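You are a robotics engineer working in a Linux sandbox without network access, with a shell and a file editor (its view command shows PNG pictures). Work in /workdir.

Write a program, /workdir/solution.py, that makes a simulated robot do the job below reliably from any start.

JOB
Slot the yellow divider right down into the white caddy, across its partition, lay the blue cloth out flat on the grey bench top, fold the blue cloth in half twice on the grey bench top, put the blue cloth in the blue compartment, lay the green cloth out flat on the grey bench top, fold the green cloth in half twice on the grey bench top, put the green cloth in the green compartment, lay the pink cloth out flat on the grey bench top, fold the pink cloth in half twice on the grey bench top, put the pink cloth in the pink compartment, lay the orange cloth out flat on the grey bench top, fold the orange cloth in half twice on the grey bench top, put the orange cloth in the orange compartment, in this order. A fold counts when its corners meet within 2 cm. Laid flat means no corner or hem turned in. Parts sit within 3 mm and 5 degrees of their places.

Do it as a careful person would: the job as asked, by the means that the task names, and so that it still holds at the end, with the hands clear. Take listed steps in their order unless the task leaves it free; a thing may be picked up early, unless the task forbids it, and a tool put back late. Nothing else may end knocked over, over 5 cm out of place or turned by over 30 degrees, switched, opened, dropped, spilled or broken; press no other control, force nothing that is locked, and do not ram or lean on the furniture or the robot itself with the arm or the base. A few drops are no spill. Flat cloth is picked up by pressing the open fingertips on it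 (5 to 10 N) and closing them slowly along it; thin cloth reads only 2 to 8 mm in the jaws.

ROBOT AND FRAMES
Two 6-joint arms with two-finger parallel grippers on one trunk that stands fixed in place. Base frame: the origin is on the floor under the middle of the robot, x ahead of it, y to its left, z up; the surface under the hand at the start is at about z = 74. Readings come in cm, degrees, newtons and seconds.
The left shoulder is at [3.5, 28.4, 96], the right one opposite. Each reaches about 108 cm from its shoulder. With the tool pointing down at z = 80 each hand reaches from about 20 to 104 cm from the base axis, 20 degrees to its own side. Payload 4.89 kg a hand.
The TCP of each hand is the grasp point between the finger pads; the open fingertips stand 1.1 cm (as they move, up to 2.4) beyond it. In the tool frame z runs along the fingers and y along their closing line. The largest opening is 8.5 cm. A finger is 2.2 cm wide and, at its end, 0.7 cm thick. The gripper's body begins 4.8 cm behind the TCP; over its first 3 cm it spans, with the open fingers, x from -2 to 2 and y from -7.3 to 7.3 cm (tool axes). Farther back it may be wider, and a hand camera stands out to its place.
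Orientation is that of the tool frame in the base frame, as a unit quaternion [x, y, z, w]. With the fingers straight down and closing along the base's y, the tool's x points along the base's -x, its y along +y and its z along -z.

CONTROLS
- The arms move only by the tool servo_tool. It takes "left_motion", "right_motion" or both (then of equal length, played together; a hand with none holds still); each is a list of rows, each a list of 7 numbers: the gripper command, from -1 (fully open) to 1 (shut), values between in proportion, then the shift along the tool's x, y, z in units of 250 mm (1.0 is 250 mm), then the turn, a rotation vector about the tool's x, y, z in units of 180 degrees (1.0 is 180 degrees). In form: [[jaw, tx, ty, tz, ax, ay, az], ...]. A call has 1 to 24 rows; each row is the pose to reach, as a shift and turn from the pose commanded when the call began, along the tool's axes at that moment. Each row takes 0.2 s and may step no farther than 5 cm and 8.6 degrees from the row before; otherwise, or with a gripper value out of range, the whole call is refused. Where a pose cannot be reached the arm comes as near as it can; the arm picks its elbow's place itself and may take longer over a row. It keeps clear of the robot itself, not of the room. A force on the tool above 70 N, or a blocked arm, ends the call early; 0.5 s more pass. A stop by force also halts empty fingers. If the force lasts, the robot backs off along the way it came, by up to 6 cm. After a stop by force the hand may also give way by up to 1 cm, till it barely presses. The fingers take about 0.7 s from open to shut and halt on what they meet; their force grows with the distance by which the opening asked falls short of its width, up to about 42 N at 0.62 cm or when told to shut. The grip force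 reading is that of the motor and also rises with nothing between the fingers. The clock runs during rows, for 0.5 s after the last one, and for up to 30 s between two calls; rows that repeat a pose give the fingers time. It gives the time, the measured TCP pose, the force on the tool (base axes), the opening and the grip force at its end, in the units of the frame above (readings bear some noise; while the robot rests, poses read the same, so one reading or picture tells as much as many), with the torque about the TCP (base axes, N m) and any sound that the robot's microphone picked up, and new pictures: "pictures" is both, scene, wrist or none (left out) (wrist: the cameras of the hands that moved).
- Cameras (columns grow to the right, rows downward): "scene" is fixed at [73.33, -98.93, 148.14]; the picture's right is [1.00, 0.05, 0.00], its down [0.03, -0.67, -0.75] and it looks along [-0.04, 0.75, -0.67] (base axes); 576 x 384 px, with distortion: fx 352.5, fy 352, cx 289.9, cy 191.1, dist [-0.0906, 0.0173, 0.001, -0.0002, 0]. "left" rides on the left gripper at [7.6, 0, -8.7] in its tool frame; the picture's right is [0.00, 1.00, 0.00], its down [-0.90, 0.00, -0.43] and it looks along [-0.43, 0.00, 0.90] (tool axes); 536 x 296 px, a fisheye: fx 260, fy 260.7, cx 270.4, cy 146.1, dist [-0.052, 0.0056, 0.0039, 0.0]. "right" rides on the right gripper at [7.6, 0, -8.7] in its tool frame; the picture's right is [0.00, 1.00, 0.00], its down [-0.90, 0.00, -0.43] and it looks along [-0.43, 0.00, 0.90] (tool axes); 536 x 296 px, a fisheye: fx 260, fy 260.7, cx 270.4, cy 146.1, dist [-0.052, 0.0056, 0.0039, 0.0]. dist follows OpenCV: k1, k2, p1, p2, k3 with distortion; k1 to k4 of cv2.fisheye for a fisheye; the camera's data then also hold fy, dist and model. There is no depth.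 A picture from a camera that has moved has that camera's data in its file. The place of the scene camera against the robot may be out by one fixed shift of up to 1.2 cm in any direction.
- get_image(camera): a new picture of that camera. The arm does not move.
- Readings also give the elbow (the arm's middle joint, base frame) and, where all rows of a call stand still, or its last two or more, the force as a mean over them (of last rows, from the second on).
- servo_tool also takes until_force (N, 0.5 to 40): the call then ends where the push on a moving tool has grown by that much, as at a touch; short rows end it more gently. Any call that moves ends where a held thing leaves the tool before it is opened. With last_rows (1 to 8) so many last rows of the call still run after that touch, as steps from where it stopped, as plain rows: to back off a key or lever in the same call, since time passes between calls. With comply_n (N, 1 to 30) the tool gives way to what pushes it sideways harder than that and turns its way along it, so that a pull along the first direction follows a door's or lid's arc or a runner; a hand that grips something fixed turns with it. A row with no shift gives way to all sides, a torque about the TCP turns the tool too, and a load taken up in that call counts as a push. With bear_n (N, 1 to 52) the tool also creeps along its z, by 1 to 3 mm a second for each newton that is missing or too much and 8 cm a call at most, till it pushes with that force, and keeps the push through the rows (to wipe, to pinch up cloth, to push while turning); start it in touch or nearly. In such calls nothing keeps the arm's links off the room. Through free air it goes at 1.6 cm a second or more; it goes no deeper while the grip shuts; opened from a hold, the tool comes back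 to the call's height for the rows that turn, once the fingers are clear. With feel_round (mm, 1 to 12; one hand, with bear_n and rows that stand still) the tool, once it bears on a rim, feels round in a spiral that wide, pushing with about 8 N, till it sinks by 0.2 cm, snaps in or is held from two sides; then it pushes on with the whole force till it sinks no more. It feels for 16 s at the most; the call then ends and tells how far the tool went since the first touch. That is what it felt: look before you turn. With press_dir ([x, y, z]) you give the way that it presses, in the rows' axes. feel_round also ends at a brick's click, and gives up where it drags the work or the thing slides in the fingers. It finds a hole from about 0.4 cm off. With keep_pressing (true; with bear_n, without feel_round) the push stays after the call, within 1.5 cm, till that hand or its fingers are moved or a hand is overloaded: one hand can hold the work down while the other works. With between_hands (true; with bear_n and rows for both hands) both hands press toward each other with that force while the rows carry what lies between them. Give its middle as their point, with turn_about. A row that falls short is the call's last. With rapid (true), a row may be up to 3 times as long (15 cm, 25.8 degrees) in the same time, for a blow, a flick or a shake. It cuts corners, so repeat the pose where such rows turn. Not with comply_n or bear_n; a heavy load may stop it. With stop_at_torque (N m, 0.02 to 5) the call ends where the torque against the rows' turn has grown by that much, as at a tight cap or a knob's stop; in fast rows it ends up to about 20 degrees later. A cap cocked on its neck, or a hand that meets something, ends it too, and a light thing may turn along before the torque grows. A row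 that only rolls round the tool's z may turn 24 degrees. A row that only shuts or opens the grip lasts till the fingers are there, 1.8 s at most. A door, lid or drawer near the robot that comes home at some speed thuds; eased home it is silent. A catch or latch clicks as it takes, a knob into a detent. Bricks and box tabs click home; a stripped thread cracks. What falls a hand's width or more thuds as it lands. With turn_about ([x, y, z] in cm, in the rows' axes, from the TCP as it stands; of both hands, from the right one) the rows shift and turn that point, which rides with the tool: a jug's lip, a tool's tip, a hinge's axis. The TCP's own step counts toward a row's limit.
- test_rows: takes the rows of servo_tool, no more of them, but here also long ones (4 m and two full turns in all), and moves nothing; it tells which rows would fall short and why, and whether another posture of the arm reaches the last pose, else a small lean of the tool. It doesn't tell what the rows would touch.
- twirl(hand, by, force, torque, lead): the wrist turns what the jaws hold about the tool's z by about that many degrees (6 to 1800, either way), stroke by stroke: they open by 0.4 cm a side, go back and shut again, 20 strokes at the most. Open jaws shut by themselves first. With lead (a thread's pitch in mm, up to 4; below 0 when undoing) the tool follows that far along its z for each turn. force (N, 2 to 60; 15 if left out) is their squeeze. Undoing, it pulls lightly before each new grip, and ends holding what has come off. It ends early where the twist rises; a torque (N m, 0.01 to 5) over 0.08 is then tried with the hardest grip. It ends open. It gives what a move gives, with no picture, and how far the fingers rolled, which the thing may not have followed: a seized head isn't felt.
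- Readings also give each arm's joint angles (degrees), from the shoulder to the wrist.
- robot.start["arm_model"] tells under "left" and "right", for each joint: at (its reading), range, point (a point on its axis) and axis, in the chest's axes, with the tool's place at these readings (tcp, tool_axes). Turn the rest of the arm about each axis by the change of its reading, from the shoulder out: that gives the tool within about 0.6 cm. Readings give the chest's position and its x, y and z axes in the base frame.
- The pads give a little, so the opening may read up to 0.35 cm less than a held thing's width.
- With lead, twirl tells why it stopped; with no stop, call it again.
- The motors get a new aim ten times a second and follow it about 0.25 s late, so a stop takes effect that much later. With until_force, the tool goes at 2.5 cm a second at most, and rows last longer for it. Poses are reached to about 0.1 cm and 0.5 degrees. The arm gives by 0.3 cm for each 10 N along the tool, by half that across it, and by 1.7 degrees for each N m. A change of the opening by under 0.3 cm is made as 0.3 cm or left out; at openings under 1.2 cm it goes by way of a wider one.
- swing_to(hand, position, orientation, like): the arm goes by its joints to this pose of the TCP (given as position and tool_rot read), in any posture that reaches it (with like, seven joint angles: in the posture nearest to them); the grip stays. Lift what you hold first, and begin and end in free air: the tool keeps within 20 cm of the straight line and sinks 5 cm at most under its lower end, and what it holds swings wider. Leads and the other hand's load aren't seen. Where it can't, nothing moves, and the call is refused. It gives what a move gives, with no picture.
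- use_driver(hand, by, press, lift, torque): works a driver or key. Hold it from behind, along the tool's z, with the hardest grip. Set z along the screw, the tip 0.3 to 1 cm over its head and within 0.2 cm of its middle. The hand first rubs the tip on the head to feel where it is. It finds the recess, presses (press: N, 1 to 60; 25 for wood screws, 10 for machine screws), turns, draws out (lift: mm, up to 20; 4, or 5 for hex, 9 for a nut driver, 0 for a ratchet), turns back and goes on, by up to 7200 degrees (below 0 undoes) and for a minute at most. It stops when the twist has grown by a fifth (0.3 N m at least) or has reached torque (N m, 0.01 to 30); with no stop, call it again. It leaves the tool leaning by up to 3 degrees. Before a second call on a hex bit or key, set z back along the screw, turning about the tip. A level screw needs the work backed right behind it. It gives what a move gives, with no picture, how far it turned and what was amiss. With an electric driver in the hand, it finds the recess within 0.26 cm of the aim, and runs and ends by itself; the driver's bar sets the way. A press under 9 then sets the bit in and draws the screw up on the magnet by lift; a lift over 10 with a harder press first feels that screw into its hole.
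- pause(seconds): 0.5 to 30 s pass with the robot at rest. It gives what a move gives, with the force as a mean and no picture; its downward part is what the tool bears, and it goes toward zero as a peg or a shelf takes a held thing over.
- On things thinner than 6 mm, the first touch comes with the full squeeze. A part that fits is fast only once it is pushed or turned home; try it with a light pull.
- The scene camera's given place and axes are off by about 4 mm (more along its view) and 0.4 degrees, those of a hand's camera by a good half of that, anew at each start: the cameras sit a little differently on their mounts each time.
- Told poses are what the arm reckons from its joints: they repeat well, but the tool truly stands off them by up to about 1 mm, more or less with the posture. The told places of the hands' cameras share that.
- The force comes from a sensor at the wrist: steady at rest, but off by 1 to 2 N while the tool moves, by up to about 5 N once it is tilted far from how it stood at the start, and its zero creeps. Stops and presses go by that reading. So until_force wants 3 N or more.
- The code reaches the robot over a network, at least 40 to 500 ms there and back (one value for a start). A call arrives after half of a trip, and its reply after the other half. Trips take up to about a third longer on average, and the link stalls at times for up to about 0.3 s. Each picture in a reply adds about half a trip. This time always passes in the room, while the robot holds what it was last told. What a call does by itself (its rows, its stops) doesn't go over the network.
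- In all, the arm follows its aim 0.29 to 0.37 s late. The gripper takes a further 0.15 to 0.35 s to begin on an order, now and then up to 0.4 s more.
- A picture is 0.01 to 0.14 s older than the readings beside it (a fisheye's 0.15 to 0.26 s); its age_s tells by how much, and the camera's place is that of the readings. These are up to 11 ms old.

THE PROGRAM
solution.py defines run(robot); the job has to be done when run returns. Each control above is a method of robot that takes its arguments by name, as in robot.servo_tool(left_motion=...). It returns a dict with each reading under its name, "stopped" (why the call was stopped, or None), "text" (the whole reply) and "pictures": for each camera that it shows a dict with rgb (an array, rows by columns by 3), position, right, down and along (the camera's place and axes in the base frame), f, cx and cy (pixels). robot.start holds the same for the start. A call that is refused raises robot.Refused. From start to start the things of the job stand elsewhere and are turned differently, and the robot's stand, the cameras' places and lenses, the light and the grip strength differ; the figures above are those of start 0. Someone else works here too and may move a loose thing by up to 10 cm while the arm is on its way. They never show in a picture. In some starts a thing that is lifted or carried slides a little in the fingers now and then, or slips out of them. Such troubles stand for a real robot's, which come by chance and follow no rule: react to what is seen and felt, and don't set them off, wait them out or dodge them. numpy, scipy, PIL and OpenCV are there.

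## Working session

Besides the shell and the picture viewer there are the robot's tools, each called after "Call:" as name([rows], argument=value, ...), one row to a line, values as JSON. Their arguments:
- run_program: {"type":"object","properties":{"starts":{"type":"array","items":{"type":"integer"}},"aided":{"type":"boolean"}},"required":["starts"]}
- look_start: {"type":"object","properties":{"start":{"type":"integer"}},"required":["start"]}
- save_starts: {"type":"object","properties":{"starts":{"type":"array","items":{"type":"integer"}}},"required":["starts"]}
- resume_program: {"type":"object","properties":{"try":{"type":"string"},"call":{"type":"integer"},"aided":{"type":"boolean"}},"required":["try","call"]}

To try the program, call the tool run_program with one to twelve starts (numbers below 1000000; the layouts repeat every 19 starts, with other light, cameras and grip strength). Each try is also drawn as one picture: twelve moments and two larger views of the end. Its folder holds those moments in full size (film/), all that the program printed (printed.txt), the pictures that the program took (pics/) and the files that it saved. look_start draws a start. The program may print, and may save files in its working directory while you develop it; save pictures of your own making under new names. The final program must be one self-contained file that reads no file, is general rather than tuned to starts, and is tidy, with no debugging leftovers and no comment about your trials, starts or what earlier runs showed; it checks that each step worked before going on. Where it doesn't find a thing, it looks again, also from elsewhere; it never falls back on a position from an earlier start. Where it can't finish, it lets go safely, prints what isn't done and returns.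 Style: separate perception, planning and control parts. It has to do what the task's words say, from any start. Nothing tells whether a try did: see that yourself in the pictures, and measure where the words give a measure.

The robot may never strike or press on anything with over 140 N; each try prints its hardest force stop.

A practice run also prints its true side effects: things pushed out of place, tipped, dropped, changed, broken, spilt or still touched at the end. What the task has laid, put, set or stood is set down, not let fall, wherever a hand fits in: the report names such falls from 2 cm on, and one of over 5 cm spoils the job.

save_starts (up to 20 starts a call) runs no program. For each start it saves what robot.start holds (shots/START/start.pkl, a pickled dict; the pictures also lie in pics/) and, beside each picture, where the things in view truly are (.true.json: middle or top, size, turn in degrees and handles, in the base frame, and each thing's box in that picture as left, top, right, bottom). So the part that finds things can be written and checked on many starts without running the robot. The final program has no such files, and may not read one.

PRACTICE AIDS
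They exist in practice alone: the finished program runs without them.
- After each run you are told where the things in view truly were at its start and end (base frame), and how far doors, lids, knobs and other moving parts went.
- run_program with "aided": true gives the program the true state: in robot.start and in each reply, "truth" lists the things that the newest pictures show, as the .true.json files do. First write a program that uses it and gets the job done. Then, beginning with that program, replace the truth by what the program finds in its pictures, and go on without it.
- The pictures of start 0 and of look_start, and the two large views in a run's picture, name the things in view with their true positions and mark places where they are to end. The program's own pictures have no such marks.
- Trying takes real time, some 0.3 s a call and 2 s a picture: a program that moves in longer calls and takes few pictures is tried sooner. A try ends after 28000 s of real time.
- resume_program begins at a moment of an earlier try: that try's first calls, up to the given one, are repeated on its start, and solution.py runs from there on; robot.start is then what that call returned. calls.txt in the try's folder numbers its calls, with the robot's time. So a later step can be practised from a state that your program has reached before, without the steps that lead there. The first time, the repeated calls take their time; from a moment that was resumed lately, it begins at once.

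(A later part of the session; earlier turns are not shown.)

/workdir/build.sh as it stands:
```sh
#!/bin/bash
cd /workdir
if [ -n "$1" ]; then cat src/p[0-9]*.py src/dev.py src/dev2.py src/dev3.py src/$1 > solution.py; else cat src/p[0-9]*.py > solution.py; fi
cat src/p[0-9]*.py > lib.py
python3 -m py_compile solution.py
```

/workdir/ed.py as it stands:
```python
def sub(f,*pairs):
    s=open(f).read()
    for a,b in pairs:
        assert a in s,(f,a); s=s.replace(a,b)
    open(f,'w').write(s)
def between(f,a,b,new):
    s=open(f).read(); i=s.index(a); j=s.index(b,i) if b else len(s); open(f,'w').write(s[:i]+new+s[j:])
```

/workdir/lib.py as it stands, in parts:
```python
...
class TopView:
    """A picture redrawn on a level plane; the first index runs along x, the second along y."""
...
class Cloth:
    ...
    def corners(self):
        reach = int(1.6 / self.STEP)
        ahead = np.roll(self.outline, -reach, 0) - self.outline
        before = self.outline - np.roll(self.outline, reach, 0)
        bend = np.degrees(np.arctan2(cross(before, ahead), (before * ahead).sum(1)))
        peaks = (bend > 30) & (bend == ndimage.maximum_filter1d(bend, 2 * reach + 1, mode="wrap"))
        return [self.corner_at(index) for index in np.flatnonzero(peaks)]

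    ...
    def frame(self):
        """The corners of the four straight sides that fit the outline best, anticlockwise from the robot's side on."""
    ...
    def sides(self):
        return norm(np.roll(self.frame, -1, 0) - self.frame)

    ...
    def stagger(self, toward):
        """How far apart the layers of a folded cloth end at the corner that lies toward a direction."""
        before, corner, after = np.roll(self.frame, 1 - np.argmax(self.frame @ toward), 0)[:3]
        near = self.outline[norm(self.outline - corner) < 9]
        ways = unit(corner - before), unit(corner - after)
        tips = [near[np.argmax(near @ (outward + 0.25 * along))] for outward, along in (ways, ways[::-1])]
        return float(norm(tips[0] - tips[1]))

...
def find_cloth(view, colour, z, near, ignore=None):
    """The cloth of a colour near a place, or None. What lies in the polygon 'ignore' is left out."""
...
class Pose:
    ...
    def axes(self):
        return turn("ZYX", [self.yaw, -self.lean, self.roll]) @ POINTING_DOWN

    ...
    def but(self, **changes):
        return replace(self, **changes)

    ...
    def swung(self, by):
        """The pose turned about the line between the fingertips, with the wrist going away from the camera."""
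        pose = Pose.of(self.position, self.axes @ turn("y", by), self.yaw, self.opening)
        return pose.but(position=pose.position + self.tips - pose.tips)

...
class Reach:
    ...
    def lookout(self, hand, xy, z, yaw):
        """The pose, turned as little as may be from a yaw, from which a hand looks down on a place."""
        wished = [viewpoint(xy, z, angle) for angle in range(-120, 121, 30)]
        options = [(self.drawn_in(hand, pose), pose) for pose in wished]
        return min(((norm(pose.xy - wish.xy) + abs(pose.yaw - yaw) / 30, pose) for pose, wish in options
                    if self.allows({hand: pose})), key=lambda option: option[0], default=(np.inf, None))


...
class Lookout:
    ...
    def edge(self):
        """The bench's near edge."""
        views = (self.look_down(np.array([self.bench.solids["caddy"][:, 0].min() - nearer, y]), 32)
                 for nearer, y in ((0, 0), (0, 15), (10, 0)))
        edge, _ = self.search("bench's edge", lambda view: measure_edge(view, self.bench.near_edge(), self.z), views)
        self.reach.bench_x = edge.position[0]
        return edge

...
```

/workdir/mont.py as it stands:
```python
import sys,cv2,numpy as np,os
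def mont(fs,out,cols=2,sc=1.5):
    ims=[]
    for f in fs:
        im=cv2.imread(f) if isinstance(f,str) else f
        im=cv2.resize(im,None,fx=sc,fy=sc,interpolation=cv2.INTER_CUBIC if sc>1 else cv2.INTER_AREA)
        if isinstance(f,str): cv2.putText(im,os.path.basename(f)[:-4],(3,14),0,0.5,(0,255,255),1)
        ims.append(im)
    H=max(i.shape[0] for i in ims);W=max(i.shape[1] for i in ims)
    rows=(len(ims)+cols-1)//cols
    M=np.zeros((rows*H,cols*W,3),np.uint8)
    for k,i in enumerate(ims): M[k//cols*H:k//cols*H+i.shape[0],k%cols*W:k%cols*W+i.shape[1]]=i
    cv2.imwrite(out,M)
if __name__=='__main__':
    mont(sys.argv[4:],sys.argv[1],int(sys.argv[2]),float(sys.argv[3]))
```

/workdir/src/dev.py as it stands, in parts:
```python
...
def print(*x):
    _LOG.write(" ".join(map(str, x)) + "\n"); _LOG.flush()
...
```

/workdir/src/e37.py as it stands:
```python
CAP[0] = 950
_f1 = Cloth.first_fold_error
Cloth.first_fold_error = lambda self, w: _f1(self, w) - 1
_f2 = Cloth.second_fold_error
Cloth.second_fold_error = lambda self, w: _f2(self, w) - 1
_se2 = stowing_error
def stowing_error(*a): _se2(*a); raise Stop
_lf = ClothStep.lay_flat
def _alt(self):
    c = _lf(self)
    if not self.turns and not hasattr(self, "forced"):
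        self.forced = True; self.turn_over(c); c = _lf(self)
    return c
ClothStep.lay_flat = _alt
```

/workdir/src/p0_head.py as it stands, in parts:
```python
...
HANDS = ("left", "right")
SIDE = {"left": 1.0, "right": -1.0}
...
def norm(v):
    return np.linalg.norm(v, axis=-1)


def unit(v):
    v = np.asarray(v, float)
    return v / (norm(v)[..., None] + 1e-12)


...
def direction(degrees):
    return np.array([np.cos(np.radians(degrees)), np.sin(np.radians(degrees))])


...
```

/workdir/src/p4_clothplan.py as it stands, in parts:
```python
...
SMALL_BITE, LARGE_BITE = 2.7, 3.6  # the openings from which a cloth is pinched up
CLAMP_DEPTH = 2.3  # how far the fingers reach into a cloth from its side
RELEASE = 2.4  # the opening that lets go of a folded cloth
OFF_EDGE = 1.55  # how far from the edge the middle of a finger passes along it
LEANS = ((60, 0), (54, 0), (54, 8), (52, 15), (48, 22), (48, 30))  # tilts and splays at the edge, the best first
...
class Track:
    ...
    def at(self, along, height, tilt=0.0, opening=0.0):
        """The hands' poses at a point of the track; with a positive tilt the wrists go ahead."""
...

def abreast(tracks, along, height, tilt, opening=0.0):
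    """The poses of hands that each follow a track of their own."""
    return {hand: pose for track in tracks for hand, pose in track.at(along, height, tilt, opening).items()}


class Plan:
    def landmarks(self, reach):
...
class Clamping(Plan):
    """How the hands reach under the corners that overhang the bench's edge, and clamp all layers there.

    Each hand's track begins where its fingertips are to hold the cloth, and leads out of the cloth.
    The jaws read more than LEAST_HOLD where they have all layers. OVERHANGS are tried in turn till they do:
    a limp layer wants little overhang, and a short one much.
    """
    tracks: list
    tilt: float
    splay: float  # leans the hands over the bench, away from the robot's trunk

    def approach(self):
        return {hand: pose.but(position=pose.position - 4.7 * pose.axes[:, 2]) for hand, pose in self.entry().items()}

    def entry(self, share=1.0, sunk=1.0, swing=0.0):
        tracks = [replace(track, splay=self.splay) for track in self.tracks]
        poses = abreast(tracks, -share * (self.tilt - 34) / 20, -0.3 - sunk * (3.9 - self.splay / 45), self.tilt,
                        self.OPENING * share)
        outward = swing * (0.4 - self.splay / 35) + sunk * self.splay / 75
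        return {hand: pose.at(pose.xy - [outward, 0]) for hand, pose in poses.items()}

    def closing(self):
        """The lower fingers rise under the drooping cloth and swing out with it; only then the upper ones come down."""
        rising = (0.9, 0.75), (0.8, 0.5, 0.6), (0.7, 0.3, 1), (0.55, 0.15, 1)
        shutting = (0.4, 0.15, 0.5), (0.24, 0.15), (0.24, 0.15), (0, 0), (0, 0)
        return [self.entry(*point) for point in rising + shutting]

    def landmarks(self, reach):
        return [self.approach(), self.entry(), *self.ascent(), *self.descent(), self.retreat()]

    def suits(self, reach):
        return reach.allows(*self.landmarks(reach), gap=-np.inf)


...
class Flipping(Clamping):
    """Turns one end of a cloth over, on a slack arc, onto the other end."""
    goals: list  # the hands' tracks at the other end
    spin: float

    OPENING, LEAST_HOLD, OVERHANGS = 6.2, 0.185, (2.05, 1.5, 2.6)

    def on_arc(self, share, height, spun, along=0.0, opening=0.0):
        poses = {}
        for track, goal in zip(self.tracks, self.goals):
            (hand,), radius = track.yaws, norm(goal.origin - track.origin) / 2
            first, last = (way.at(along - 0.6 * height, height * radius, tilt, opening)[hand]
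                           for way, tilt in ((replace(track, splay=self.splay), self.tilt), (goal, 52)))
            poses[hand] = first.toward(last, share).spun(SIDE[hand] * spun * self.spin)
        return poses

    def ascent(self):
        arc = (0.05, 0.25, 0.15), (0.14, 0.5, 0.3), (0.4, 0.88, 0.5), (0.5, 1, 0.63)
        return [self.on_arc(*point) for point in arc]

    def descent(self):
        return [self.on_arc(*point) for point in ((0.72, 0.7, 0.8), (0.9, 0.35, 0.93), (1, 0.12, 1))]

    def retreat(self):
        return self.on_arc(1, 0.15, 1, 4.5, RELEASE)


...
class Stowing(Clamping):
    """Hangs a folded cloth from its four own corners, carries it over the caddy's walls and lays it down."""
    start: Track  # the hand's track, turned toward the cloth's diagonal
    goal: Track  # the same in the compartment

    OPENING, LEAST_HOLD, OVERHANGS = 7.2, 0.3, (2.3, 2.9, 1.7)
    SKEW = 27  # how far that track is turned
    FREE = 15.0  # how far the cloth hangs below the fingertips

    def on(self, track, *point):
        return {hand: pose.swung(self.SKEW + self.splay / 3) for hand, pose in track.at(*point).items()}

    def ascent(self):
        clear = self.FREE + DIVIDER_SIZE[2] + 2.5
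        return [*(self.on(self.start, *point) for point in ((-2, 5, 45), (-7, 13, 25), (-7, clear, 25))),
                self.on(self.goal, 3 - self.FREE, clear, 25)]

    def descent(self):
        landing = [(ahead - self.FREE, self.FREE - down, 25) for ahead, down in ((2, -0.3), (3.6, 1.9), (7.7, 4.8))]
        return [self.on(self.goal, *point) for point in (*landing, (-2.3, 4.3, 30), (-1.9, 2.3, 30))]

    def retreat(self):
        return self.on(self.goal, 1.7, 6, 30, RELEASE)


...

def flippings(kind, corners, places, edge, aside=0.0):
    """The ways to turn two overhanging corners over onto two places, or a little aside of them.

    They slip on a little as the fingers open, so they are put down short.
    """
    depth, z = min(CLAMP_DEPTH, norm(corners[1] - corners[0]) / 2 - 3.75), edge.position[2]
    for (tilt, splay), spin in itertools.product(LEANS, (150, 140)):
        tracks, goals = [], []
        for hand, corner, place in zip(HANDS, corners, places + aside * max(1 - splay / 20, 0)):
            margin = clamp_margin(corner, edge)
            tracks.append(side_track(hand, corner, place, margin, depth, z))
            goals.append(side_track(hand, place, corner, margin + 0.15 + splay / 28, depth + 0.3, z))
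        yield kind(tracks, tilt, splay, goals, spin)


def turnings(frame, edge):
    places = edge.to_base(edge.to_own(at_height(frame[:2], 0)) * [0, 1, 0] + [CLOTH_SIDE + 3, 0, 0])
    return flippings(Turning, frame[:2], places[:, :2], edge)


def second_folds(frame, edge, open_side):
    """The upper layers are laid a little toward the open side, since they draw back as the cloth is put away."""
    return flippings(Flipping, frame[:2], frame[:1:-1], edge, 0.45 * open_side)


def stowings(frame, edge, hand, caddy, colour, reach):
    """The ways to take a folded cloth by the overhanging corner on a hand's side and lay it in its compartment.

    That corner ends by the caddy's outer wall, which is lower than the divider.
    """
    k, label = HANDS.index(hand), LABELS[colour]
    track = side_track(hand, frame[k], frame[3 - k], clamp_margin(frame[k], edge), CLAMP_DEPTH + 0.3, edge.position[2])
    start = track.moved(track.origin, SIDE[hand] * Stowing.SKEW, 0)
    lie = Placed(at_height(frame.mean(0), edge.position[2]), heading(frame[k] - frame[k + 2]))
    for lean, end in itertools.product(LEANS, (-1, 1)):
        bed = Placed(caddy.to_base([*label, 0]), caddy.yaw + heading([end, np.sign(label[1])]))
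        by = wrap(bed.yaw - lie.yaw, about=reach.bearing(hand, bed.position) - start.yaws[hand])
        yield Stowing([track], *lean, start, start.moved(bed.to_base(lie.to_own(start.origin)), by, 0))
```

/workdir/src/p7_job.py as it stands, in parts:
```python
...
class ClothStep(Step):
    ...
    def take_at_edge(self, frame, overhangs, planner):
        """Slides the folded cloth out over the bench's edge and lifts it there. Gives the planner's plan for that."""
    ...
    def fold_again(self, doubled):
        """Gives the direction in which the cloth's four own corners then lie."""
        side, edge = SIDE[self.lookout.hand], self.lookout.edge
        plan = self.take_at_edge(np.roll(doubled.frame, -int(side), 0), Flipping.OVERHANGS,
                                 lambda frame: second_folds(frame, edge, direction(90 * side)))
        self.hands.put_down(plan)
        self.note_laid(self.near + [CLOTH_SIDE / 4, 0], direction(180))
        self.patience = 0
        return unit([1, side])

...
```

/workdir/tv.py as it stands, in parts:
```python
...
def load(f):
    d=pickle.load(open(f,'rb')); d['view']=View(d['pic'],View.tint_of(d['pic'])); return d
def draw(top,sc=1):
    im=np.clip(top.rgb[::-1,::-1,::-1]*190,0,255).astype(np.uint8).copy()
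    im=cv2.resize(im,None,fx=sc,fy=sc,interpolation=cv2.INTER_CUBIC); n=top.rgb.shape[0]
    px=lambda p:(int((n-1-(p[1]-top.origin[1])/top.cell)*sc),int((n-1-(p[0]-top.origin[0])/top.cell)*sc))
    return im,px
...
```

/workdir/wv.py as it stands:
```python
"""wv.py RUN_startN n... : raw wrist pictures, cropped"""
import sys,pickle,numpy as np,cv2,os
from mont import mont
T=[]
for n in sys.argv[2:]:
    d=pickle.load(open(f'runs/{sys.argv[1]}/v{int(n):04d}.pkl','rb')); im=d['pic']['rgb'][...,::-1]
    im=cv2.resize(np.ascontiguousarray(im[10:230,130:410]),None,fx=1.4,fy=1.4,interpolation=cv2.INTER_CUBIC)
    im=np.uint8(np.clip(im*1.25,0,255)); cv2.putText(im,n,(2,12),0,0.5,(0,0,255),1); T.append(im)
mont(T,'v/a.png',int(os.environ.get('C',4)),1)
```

Call:
resume_program(try="053_start287", call=206, aided=true)

```text
start 287: the program ran to its end; ended at 682 s after 81 calls; force stops 0; side effects: none; picture: runs/059_start287/film.png
truly, at the start (base frame, cm): yellow divider middle [59.0, -21.0, 77.2], turned -90.0 degrees; blue cloth middle [49.8, 20.2, 75.8], its own corners [[54.8, 21.9, 74.1], [47.1, 24.3, 74.1], [40.1, 11.2, 74.3], [60.0, 14.9, 74.1]], 36% lying open; grey bench top top [65.0, -12.7, 74.0], turned -90.0 degrees; blue compartment top [50.6, -33.6, 74.4], turned -90.0 degrees; green cloth middle [69.5, 30.8, 75.8], its own corners [[71.9, 30.5, 74.1], [69.9, 24.2, 74.3], [74.8, 31.1, 78.0], [73.6, 40.7, 74.1]], 22% lying open; green compartment top [50.6, -50.4, 74.4], turned -90.0 degrees; pink cloth middle [82.7, 11.2, 75.4], its own corners [[78.9, 18.0, 74.1], [79.5, 10.2, 74.1], [89.2, -0.3, 74.1], [80.2, 9.1, 75.0]], 22% lying open; pink compartment top [67.4, -33.6, 74.4], turned -90.0 degrees; orange cloth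 middle [81.2, -12.5, 75.5], its own corners [[79.2, -3.5, 74.1], [85.4, -11.4, 74.1], [86.0, -22.7, 74.5], [69.4, -9.6, 74.1]], 38% lying open; orange compartment top [67.4, -50.4, 74.4], turned -90.0 degrees; divider stand middle [59.0, -21.0, 75.1], turned -90.0 degrees; white cloth caddy middle [59.0, -42.0, 76.0], turned -90.0 degrees
truly, at the end (base frame, cm): yellow divider middle [59.1, -41.8, 77.0], turned -90.0 degrees; blue cloth middle [50.7, -33.4, 75.1], its own corners [[56.1, -26.7, 75.1], [55.5, -26.5, 74.9], [55.6, -26.1, 74.5], [56.3, -27.4, 75.2]], 26% lying open; grey bench top top [65.0, -12.7, 74.0], turned -90.0 degrees; blue compartment top [50.7, -33.4, 74.4], turned -90.0 degrees; green cloth middle [50.8, -50.3, 74.8], its own corners [[44.6, -56.6, 75.0], [45.3, -56.5, 74.7], [45.2, -56.6, 74.5], [45.3, -55.8, 76.2]], 26% lying open; green compartment top [50.6, -50.2, 74.4], turned -90.0 degrees; pink cloth middle [82.7, 11.2, 75.4], its own corners [[78.8, 17.9, 74.1], [79.7, 10.3, 74.1], [89.2, -0.3, 74.1], [80.3, 9.2, 75.1]], 22% lying open; pink compartment top [67.5, -33.4, 74.4], turned -90.0 degrees; orange cloth middle [81.2, -12.5, 75.5], its own corners [[79.2, -3.4, 74.1], [85.4, -11.4, 74.1], [86.0, -22.7, 74.5], [69.5, -9.6, 74.1]], 38% lying open; orange compartment top [67.4, -50.2, 74.4], turned -90.0 degrees; white cloth caddy middle [59.1, -41.8, 76.0], turned -90.0 degrees; divider stand middle [59.0, -20.8, 75.1], turned -90.0 degrees
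flat   #9 [40.7 18.7 0.1] [40.8 -7.0 0.2] [66.5 -7.0 0.1] [65.6 17.8 1.5] tip [51.1 1.6 36.5] w 8.5 8.5
[-0.47 -0.48 -0.37  0.22]
F1     #22 [46.2 12.2 0.9] [46.3 -13.4 0.4] [46.3 -13.5 0.1] [46.1 12.0 0.1] tip [51.9 4.9 30.6] w 8.5 8.49
Flipping 60 0 168
appr   #33 [35.6 -6.4 0.4] [61.1 -6.6 0.4] [61.2 -6.6 0.1] [36.6 -5.8 -1.1] tip [35.5 -7.2 1.7] w 6.11 6.2
shut   #37 [35.7 -6.4 1.5] [61.1 -6.6 0.4] [61.2 -6.6 0.1] [36.1 -6.4 1.3] tip [35.9 -4.4 0.3] w 0.25 0.25
down   #42 [60.9 -6.8 3.4] [61.1 -6.6 0.4] [61.2 -6.6 0.1] [61.0 -6.7 3.4] tip [60.9 -4.8 2.2] w 0.25 0.25
out    #46 [61.3 -7.6 0.6] [61.1 -6.6 0.4] [61.2 -6.6 0.1] [61.0 -6.8 1.8] tip [61.2 -9.3 3.5] w 2.45 2.36
F2 #49 E-0.28 st1.0 r0.10 MAX 1.02
Stowing 60 0 
appr   #65 [35.5 -6.2 0.2] [36.5 -5.8 0.1] [36.5 -6.0 -0.1] [36.1 -5.7 1.6] tip [35.6 -6.5 1.8] w 8.5 7.41
shut   #69 [35.6 -6.2 1.7] [36.7 -5.9 1.2] [36.9 -6.0 1.2] [36.0 -6.3 1.9] tip [35.9 -3.8 0.2] w 8.5 0.56
down   #75 [46.0 -54.5 5.3] [46.8 -54.5 4.4] [47.0 -54.7 4.4] [46.4 -54.6 5.2] tip [45.7 -52.7 3.1] w 8.5 0.4
out    #79 [44.6 -56.6 1.0] [45.3 -56.5 0.7] [45.2 -56.6 0.5] [45.3 -55.8 2.2] tip [43.7 -55.6 7.3] w 8.5 2.39
ST #81 E-0.87 MAX 1.06
```

```bash
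cd /workdir; python3 wv.py 059_start287 $(grep -oP '^(flat|F1|appr|shut|top|down|open|out) +#\K\d+' runs/059_start287/printed.txt); grep -E "clamp|_put" runs/059_start287/log.txt | grep "t=" | grep -oP '#\d+|F\[.*?\]' | tr '\n' ' '
```

```text
#30 F[-0.7, 2.3, -0.7] F[0.6, 1.1, 0.0] #31 F[-0.2, 2.3, -0.8] F[0.8, 0.9, -0.5] #34 F[-1.0, 2.0, -1.2] F[-0.3, 1.1, 0.3] #35 F[-0.5, 0.6, -0.2] F[1.2, 2.3, 1.2] #38 F[-0.6, 0.9, -1.5] F[-0.5, 1.7, -0.5] #39 F[-0.8, 1.5, -0.9] F[-0.5, 1.6, -0.1] #40 F[-1.1, 0.3, -0.3] F[-0.1, 2.2, -0.5] #43 F[-0.7, 1.43, -0.13] F[-0.27, 1.04, -0.58] #44 F[0.3, 1.3, -1.4] F[0.6, 1.8, -1.2] #63 F[0.0, 1.1, 0.7] #66 F[0.0, -0.2, 0.4] #67 F[0.3, 2.3, 1.7] #70 F[-0.3, 0.7, -0.5] #71 F[-0.3, 1.1, -1.0] #73 F[0.1, 0.3, 0.5] #76 F[0.11, 0.55, 0.21] #77 F[0.1, 0.6, -1.1] 
```

View /workdir/v/a.png

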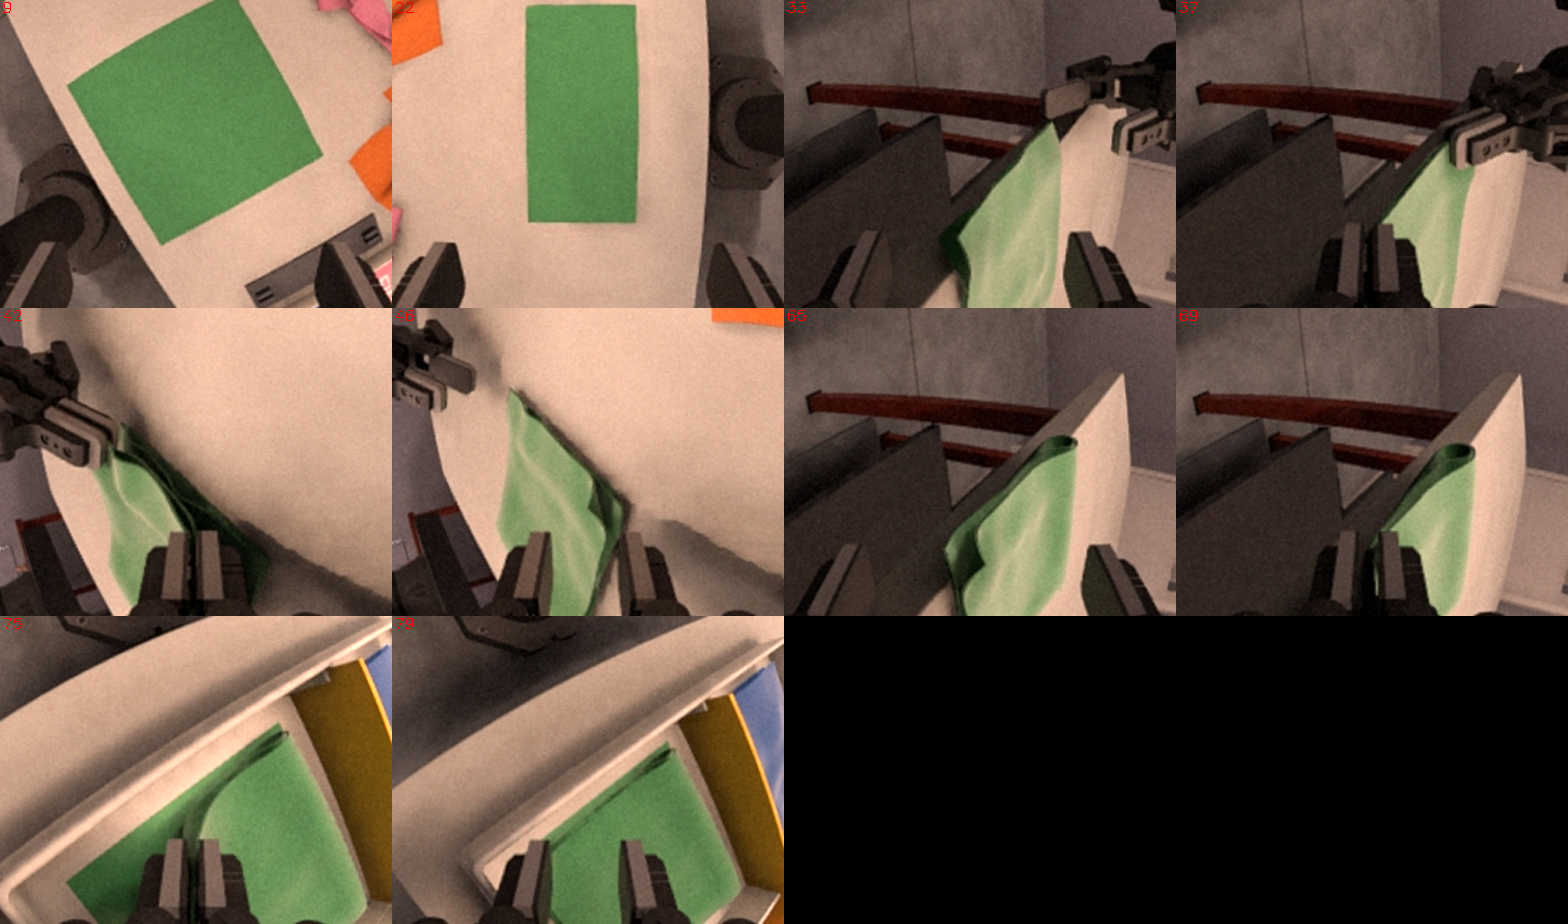

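```bash
cd /workdir; python3 - <<'E'
from ed import sub
sub('src/p4_clothplan.py',
('''CLAMP_DEPTH = 2.3  # how far the fingers reach into a cloth from its side
''','''CLAMP_DEPTH = 2.3  # how far the fingers reach into a cloth from its side
IRONING = 0.8  # how far they stroke a corner outward before they shut on it
'''),
('''    splay: float  # leans the hands over the bench, away from the robot's trunk

    def approach(self):
        return {hand: pose.but(position=pose.position - 4.7 * pose.axes[:, 2]) for hand, pose in self.entry().items()}

    def entry(self, share=1.0, sunk=1.0, swing=0.0):
        tracks = [replace(track, splay=self.splay) for track in self.tracks]
        poses = abreast(tracks, -share * (self.tilt - 34) / 20, -0.3 - sunk * (3.9 - self.splay / 45), self.tilt,
                        self.OPENING * share)
        outward = swing * (0.4 - self.splay / 35) + sunk * self.splay / 75
        return {hand: pose.at(pose.xy - [outward, 0]) for hand, pose in poses.items()}

    def closing(self):
        """The lower fingers rise under the drooping cloth and swing out with it; only then the upper ones come down."""
        rising = (0.9, 0.75), (0.8, 0.5, 0.6), (0.7, 0.3, 1), (0.55, 0.15, 1)
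        shutting = (0.4, 0.15, 0.5), (0.24, 0.15), (0.24, 0.15), (0, 0), (0, 0)
        return [self.entry(*point) for point in rising + shutting]
''','''    splay: float  # leans the hands over the bench, away from the robot's trunk
    ironing: tuple  # the hands that stroke the cloth's own corners out, lest they fold a creased one over

    def approach(self):
        poses = self.entry(deep=0)
        return {hand: pose.but(position=pose.position - 4.7 * pose.axes[:, 2]) for hand, pose in poses.items()}

    def entry(self, share=1.0, sunk=1.0, swing=0.0, deep=1.0):
        height = -0.3 - sunk * (3.9 - self.splay / 45)
        outward = swing * (0.4 - self.splay / 35) + sunk * self.splay / 75
        poses = {}
        for track in self.tracks:
            (hand,) = track.yaws
            inward = share * (self.tilt - 34) / 20 + deep * IRONING * (hand in self.ironing)
            pose = replace(track, splay=self.splay).at(-inward, height, self.tilt, self.OPENING * share)[hand]
            poses[hand] = pose.at(pose.xy - [outward, 0])
        return poses

    def closing(self):
        """The lower fingers rise under the drooping cloth and swing out with it; only then the upper ones come down."""
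        rising = (0.9, 0.75), (0.8, 0.5, 0.6), (0.7, 0.3, 1), (0.55, 0.15, 1), (0.4, 0.15, 0.5)
        stroking = [(1.35 / self.OPENING, 0.15, 0, deep) for deep in (1, 1, 2 / 3, 1 / 3, 0)]
        return [self.entry(*point) for point in (*rising, *stroking, (0, 0, 0, 0), (0, 0, 0, 0))]
'''),
('''    """Turns one end of a cloth over, on a slack arc, onto the other end."""''',
'''    """Turns one end of a cloth over, on a slack arc, and holds it level over the other end."""'''),
('''            first, last = (way.at(along - 0.6 * height, height * radius, tilt, opening)[hand]
                           for way, tilt in ((replace(track, splay=self.splay), self.tilt), (goal, 52)))
''','''            first, last = (replace(way, splay=splay).at(along - 0.4 * height, height * radius, tilt, opening)[hand]
                           for way, tilt, splay in ((track, self.tilt, self.splay), (goal, 56, 10)))
'''),
('''    SKEW = 27  # how far''','''    SKEW = 27  # how far'''),
('''pose.swung(self.SKEW + self.splay / 3)''','''pose.swung(self.SKEW - 2 - self.splay / 2)'''),
('''def flippings(kind, corners, places, edge, aside=0.0):
    """The ways to turn two overhanging corners over onto two places, or a little aside of them.

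    They slip on a little as the fingers open, so they are put down short.
    """
    depth, z = min(CLAMP_DEPTH, norm(corners[1] - corners[0]) / 2 - 3.75), edge.position[2]
    for (tilt, splay), spin in itertools.product(LEANS, (150, 140)):
        tracks, goals = [], []
        for hand, corner, place in zip(HANDS, corners, places + aside * max(1 - splay / 20, 0)):
''','''def flippings(kind, corners, places, edge, ironing):
    """The ways to turn two overhanging corners over onto two places."""
    depth, z = min(CLAMP_DEPTH, (norm(corners[1] - corners[0]) - IRONING) / 2 - 3.7), edge.position[2]
    for (tilt, splay), spin in itertools.product(LEANS, (168, 160, 150)):
        tracks, goals = [], []
        for hand, corner, place in zip(HANDS, corners, places):
'''),
('''margin + 0.15 + splay / 28, depth + 0.3, z))
        yield kind(tracks, tilt, splay, goals, spin)''','''margin + splay / 45, depth + 0.2, z))
        yield kind(tracks, tilt, splay, ironing, goals, spin)'''),
('''flippings(Turning, frame[:2], places[:, :2], edge)''','''flippings(Turning, frame[:2], places[:, :2], edge, HANDS)'''),
('''def second_folds(frame, edge, open_side):
    """The upper layers are laid a little toward the open side, since they draw back as the cloth is put away."""
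    return flippings(Flipping, frame[:2], frame[:1:-1], edge, 0.45 * open_side)
''','''def second_folds(frame, edge, hand):
    """The ways to fold a doubled cloth again, whose open side lies toward a hand."""
    return flippings(Flipping, frame[:2], frame[:1:-1], edge, (hand,))
'''),
('''Stowing([track], *lean, start,''','''Stowing([track], *lean, (hand,), start,'''),
('''def abreast(tracks, along, height, tilt, opening=0.0):
    """The poses of hands that each follow a track of their own."""
    return {hand: pose for track in tracks for hand, pose in track.at(along, height, tilt, opening).items()}


''',''))
sub('src/p7_job.py',
('''        side, edge = SIDE[self.lookout.hand], self.lookout.edge
        plan = self.take_at_edge(np.roll(doubled.frame, -int(side), 0), Flipping.OVERHANGS,
                                 lambda frame: second_folds(frame, edge, direction(90 * side)))
''','''        hand, edge = self.lookout.hand, self.lookout.edge
        plan = self.take_at_edge(np.roll(doubled.frame, -int(SIDE[hand]), 0), Flipping.OVERHANGS,
                                 lambda frame: second_folds(frame, edge, hand))
'''),("return unit([1, side])","return unit([1, SIDE[hand]])"))
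E
grep -n abreast src/p*.py; grep -n "^HANDS\|^LEAST_OP" src/p0_head.py; ./build.sh; (time python3 mock.py 0) 2>&1 | tail -12; cat mock.py | head -70
cat > /tmp/a6.py <<'E'
from tv import *
T=[]
for r,n,cl in (('055_start288',38,'blue'),('056_start288',38,'blue'),('058_start288',34,'blue'),('059_start287',49,'green')):
    d=load(f'runs/{r}/v{n:04d}.pkl'); t=d['truth'][cl+' cloth']; c=find_cloth(d['view'],cl,74.62,t['centre'],None)
    top=TopView(d['view'],74.62,c.middle,9,0.05); im,px=draw(top)
    for p in t['own_corners']: cv2.circle(im,px(p),3,(0,255,255),1)
    for p in c.outline[::2]: cv2.circle(im,px(p),0,(0,0,0),1)
    for p in c.frame: cv2.circle(im,px(p),2,(0,0,255),1)
    T.append(im); print(c.sides.round(1),c.stagger(unit([1,-1])))
mont(T,'v/a.png',4,1)
E
PYTHONPATH=.:$PYTHONPATH python3 /tmp/a6.py
```

```text
16:HANDS = ("left", "right")
22:LEAST_OPENING = 1.4  # the fingers reach narrower openings only by a slow detour
The job is done.
clock 1098.8

real	0m19.012s
user	0m19.700s
sys	0m0.432s
"""Kinematic stand-in for the robot: runs solution.py to catch coding slips."""
import sys,os,pickle,copy,runpy,numpy as np,cv2
from scipy.spatial.transform import Rotation as R
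S=int(sys.argv[1]); start=pickle.load(open(f'/workdir/shots/{S}/start.pkl','rb'))
OFF=np.array([(0,0),(0,5),(-5,0),(-15,0),(-10,0),(-5,0),(0,10),(5,0),(0,5),(-10,5),(0,0),(0,-5),(-10,0),(5,5),(5,5),(-5,0),(-10,5),(-10,-5),(5,-10)][S])
os.makedirs('/tmp/mock',exist_ok=True); os.chdir('/tmp/mock'); sys.path.insert(0,'/workdir'); import solution as L
rng=np.random.default_rng(S)
COL=dict(blue=(70,105,185),green=(75,150,95),pink=(205,125,155),orange=(200,105,55),yellow=(200,150,30))
cad=np.array([64,-42])+OFF; W={'div':L.Placed(np.r_[cad+[0,21],77.2],0.)}
cl={c:L.rectangle(np.array(p)+OFF,a,19,11) for c,p,a in(('blue',(55,20),80),('green',(76,32),30),('pink',(86,10),70),('orange',(87,-11),100))}
def render(pic):
    v=L.View.__new__(L.View); v.data=pic; v.place(np.zeros(6)); im=np.full((pic['rgb'].shape[0]*3,pic['rgb'].shape[1]*3,3),60,np.uint8)
    def poly(P,c,hull=False):
        Q=np.vstack([np.linspace(a,b,40) for a,b in zip(P,np.roll(P,-1,0))]); cv2.fillPoly(im,[np.round((v.project(Q)*3+1)*8).astype(np.int32)],c,cv2.LINE_8,3)
    poly(L.at_height(L.rectangle(np.array([77.5,0])+OFF,0,70,140),74),(180,180,180))
    for c,m in L.LABELS.items():
        poly(L.at_height(L.rectangle(cad+m,0,13,13),74.45),COL[c]); poly(L.at_height(L.rectangle(cad+m,0,1.5,7),74.45),(200,200,200))
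    poly(L.at_height(L.rectangle(cad+[0,21],0,22,5),74.5),(50,50,50))
    for c,P in cl.items(): poly(L.at_height(P,74.2),COL[c])
    if W.get('nick'): poly(L.at_height(np.array(W['nick'][1:]),74.2),(180,180,180))
    B=W['div'].to_base(L.BOX_CORNERS*L.DIVIDER_SIZE)
    for f in((0,1,5,4),(2,3,7,6),(1,3,7,5)): poly(B[list(f)],COL['yellow'])
    return cv2.resize(im,None,fx=1/3,fy=1/3,interpolation=cv2.INTER_AREA)
class Robot:
    class Refused(Exception): pass
    def __init__(s):
        s.shut={}; s.r=dict(start); s.start=start; s.Rm={h:R.from_quat(start[h+'_tool_rot']).as_matrix() for h in L.HANDS}
        start['truth']=[dict(name='white cloth caddy',centre=[*cad,76],yaw=0)]
        for p in start['pictures'].values(): p['rgb']=render(p)
    def servo_tool(s,**k):
        r=dict(s.r); r['stopped']=None; r['pictures']={}; n=set()
        for h in L.HANDS:
            if h+'_motion' not in k: continue
            rows=np.array(k[h+'_motion']); n.add(len(rows)); assert 1<=len(rows)<=24 and len(n)==1 and abs(rows[:,0]).max()<=1
            p0,R0=np.array(r[h+'_position']),s.Rm[h]; pp,Rp=p0,R0; j=list(r[h+'_joint angles'])
            for row in rows:
                p=p0+R0@row[1:4]*25; Rn=R0@R.from_rotvec(row[4:]*np.pi).as_matrix(); rv=R.from_matrix(Rp.T@Rn).as_rotvec(degrees=True)
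                assert np.linalg.norm(p-pp)<=5 and (np.linalg.norm(rv)<=8.6 or np.linalg.norm(rv[:2])<1e-3 and abs(rv[2])<24),(p-pp,rv)
                assert not(row[0]<1 and s.shut.get(h) and p[2]>83 and 'force' not in str(s.r.get('stopped')) and s.shut[h]=='pinch'),'opened in the air'
                s.shut[h]=row[0]==1 and ('pinch' if 'bear_n' in k and rows[0,0]<1 else s.shut.get(h) or 1)
                j[-1]+=L.SIDE[h]*L.wrap(L.heading(Rn[:,0])-L.heading(Rp[:,0])); pp,Rp=p,Rn
            s.Rm[h]=Rp; r[h+'_position']=pp.round(2).tolist(); r[h+'_tool_rot']=R.from_matrix(Rp).as_quat().tolist(); r[h+'_joint angles']=j
            r[h+'_gripper_width']=max((1-rows[-1,0])*4.25,0.1 if len(sys.argv)>2 and rows[0,0]<0 and len(rows)==9 and 'bear_n' not in k and rng.random()<0.3 else 0.6)
        r['clock']=round(r['clock']+0.2*len(rows)+0.9,1)
        if k.get('until_force') in (4,8.5): r['right_position'][2]+=1; r['stopped']='force'
        if k.get('until_force')==3 and len(k)==3: r['stopped']='force'
        s.r=r; return r
    def test_rows(s,**k): assert all(len(v)<=24 for v in k.values()); return dict(text='ok',stopped=None)
    def pause(s,seconds): return s.r
    def get_image(s,camera):
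        p=dict(start['pictures'][camera])
        if camera!='scene':
            M=s.Rm[camera]; p.update(position=s.r[camera+'_position']+M@[7.6,0,-8.7],right=M@[0,1,0],down=M@[-.903,0,-.43],along=M@[-.43,0,.903])
        p['rgb']=render(p); return dict(pictures={camera:p},truth=[dict(name=c+' cloth',centre=[*P.mean(0),74.2],own_corners=L.at_height(P,74.1).round(1).tolist(),lies_open=1,top_z=75) for c,P in cl.items()])
def hook(name,f):
    o=getattr(L.Hands,name)
    def w(self,*a,**k): r=o(self,*a,**k); f(*a); return r
    setattr(L.Hands,name,w)
BAD=0.25*(len(sys.argv)>2)
def put(p,back,l,w,c=None):
    t=p.track; m=np.mean([g.xy for g in p.grips.values()],0); c=max(cl,key=lambda c:L.depth_inside(cl[c],m))
    cl[c]=L.rectangle(t.origin[:2]-back*t.way,L.heading(t.way),l,w); W['c']=c
    if BAD and c=='green' and 'p' not in W: W['p']=1; cl['pink']=L.rectangle(np.array([66,-3])+OFF,20,22,12)
def laid(p,*a):
    if p.free<12: put(p,p.free-5.7,12.7+3*(rng.random()<BAD),25.3)
    else: put(p,p.free-12.7,*([rng.choice([25.3,22.7]),25.3] if len(p.grips)==2 else [24,14]))
hook('lay',laid)
_ch=L.Hands.choose
def choose(self,plans): W['plan']=p=_ch(self,plans); return p
L.Hands.choose=choose
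[12.8 12.4 13.  12.6] 0.9299707021412856
[12.8 12.4 13.2 12.8] 1.1569901825851712
[12.8 12.2 12.9 12.5] 1.5590434946279963
[13.  12.5 13.6 13.1] 1.1655782323173294
```

View /workdir/v/a.png

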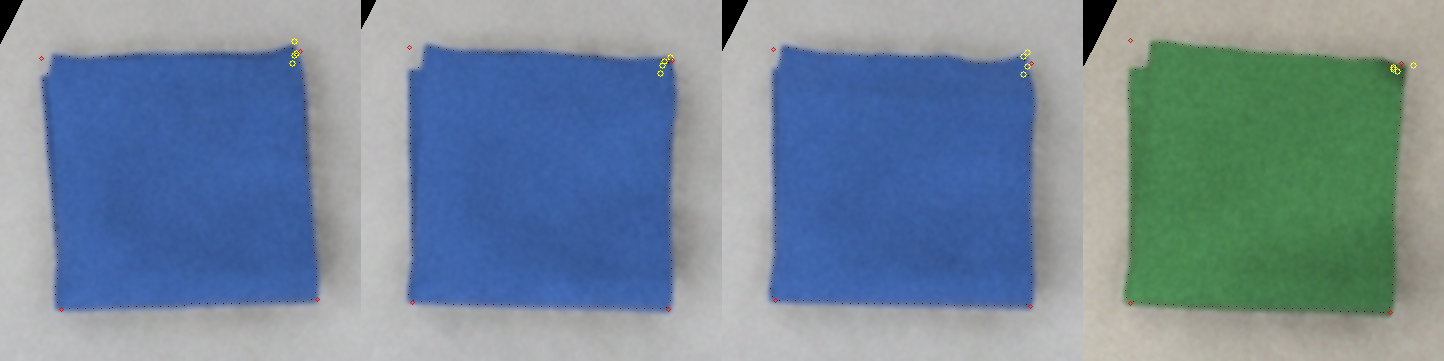

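```bash
cd /workdir; python3 - <<'E'
from ed import sub
sub('src/p4_clothplan.py',('1.35 / self.OPENING','LEAST_OPENING / self.OPENING'),
('''    """The ways to fold a doubled cloth again, whose open side lies toward a hand."""
    return flippings(Flipping, frame[:2], frame[:1:-1], edge, (hand,))
''','''    """The ways to fold a doubled cloth again, whose open side lies toward a hand.

    The first crease slips on as the fingers open, so it is put down short. The upper layers draw back from the open
    side as the cloth is put away, so they are laid a little toward it.
    """
    allowances = [(0.0 if holder == hand else -0.7, 0.2 * SIDE[hand]) for holder in HANDS]
    return flippings(Flipping, frame[:2], frame[:1:-1] + allowances, edge, (hand,))
'''))
sub('mock.py',('len(rows)==9','len(rows)==12'))
E
./build.sh; for a in 3 "17 bad" 13; do python3 mock.py $a 2>&1 | tail -2; done; ./build.sh e37.py; python3 mock.py 4 | tail -3; grep -E "PLAN.*clamp|VAR" /tmp/mock/log.txt | cut -d'|' -f2
```

```text
The job is done.
clock 957.8
The job is done.
clock 2097.7
The job is done.
clock 1190.3
clock 307.0
VAR SLOT -0.4 62.1
 clampT48/22 y-0 168
 clamp52/15 y-0 168
 clamp54/0 y4 to57
VAR STOP
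```

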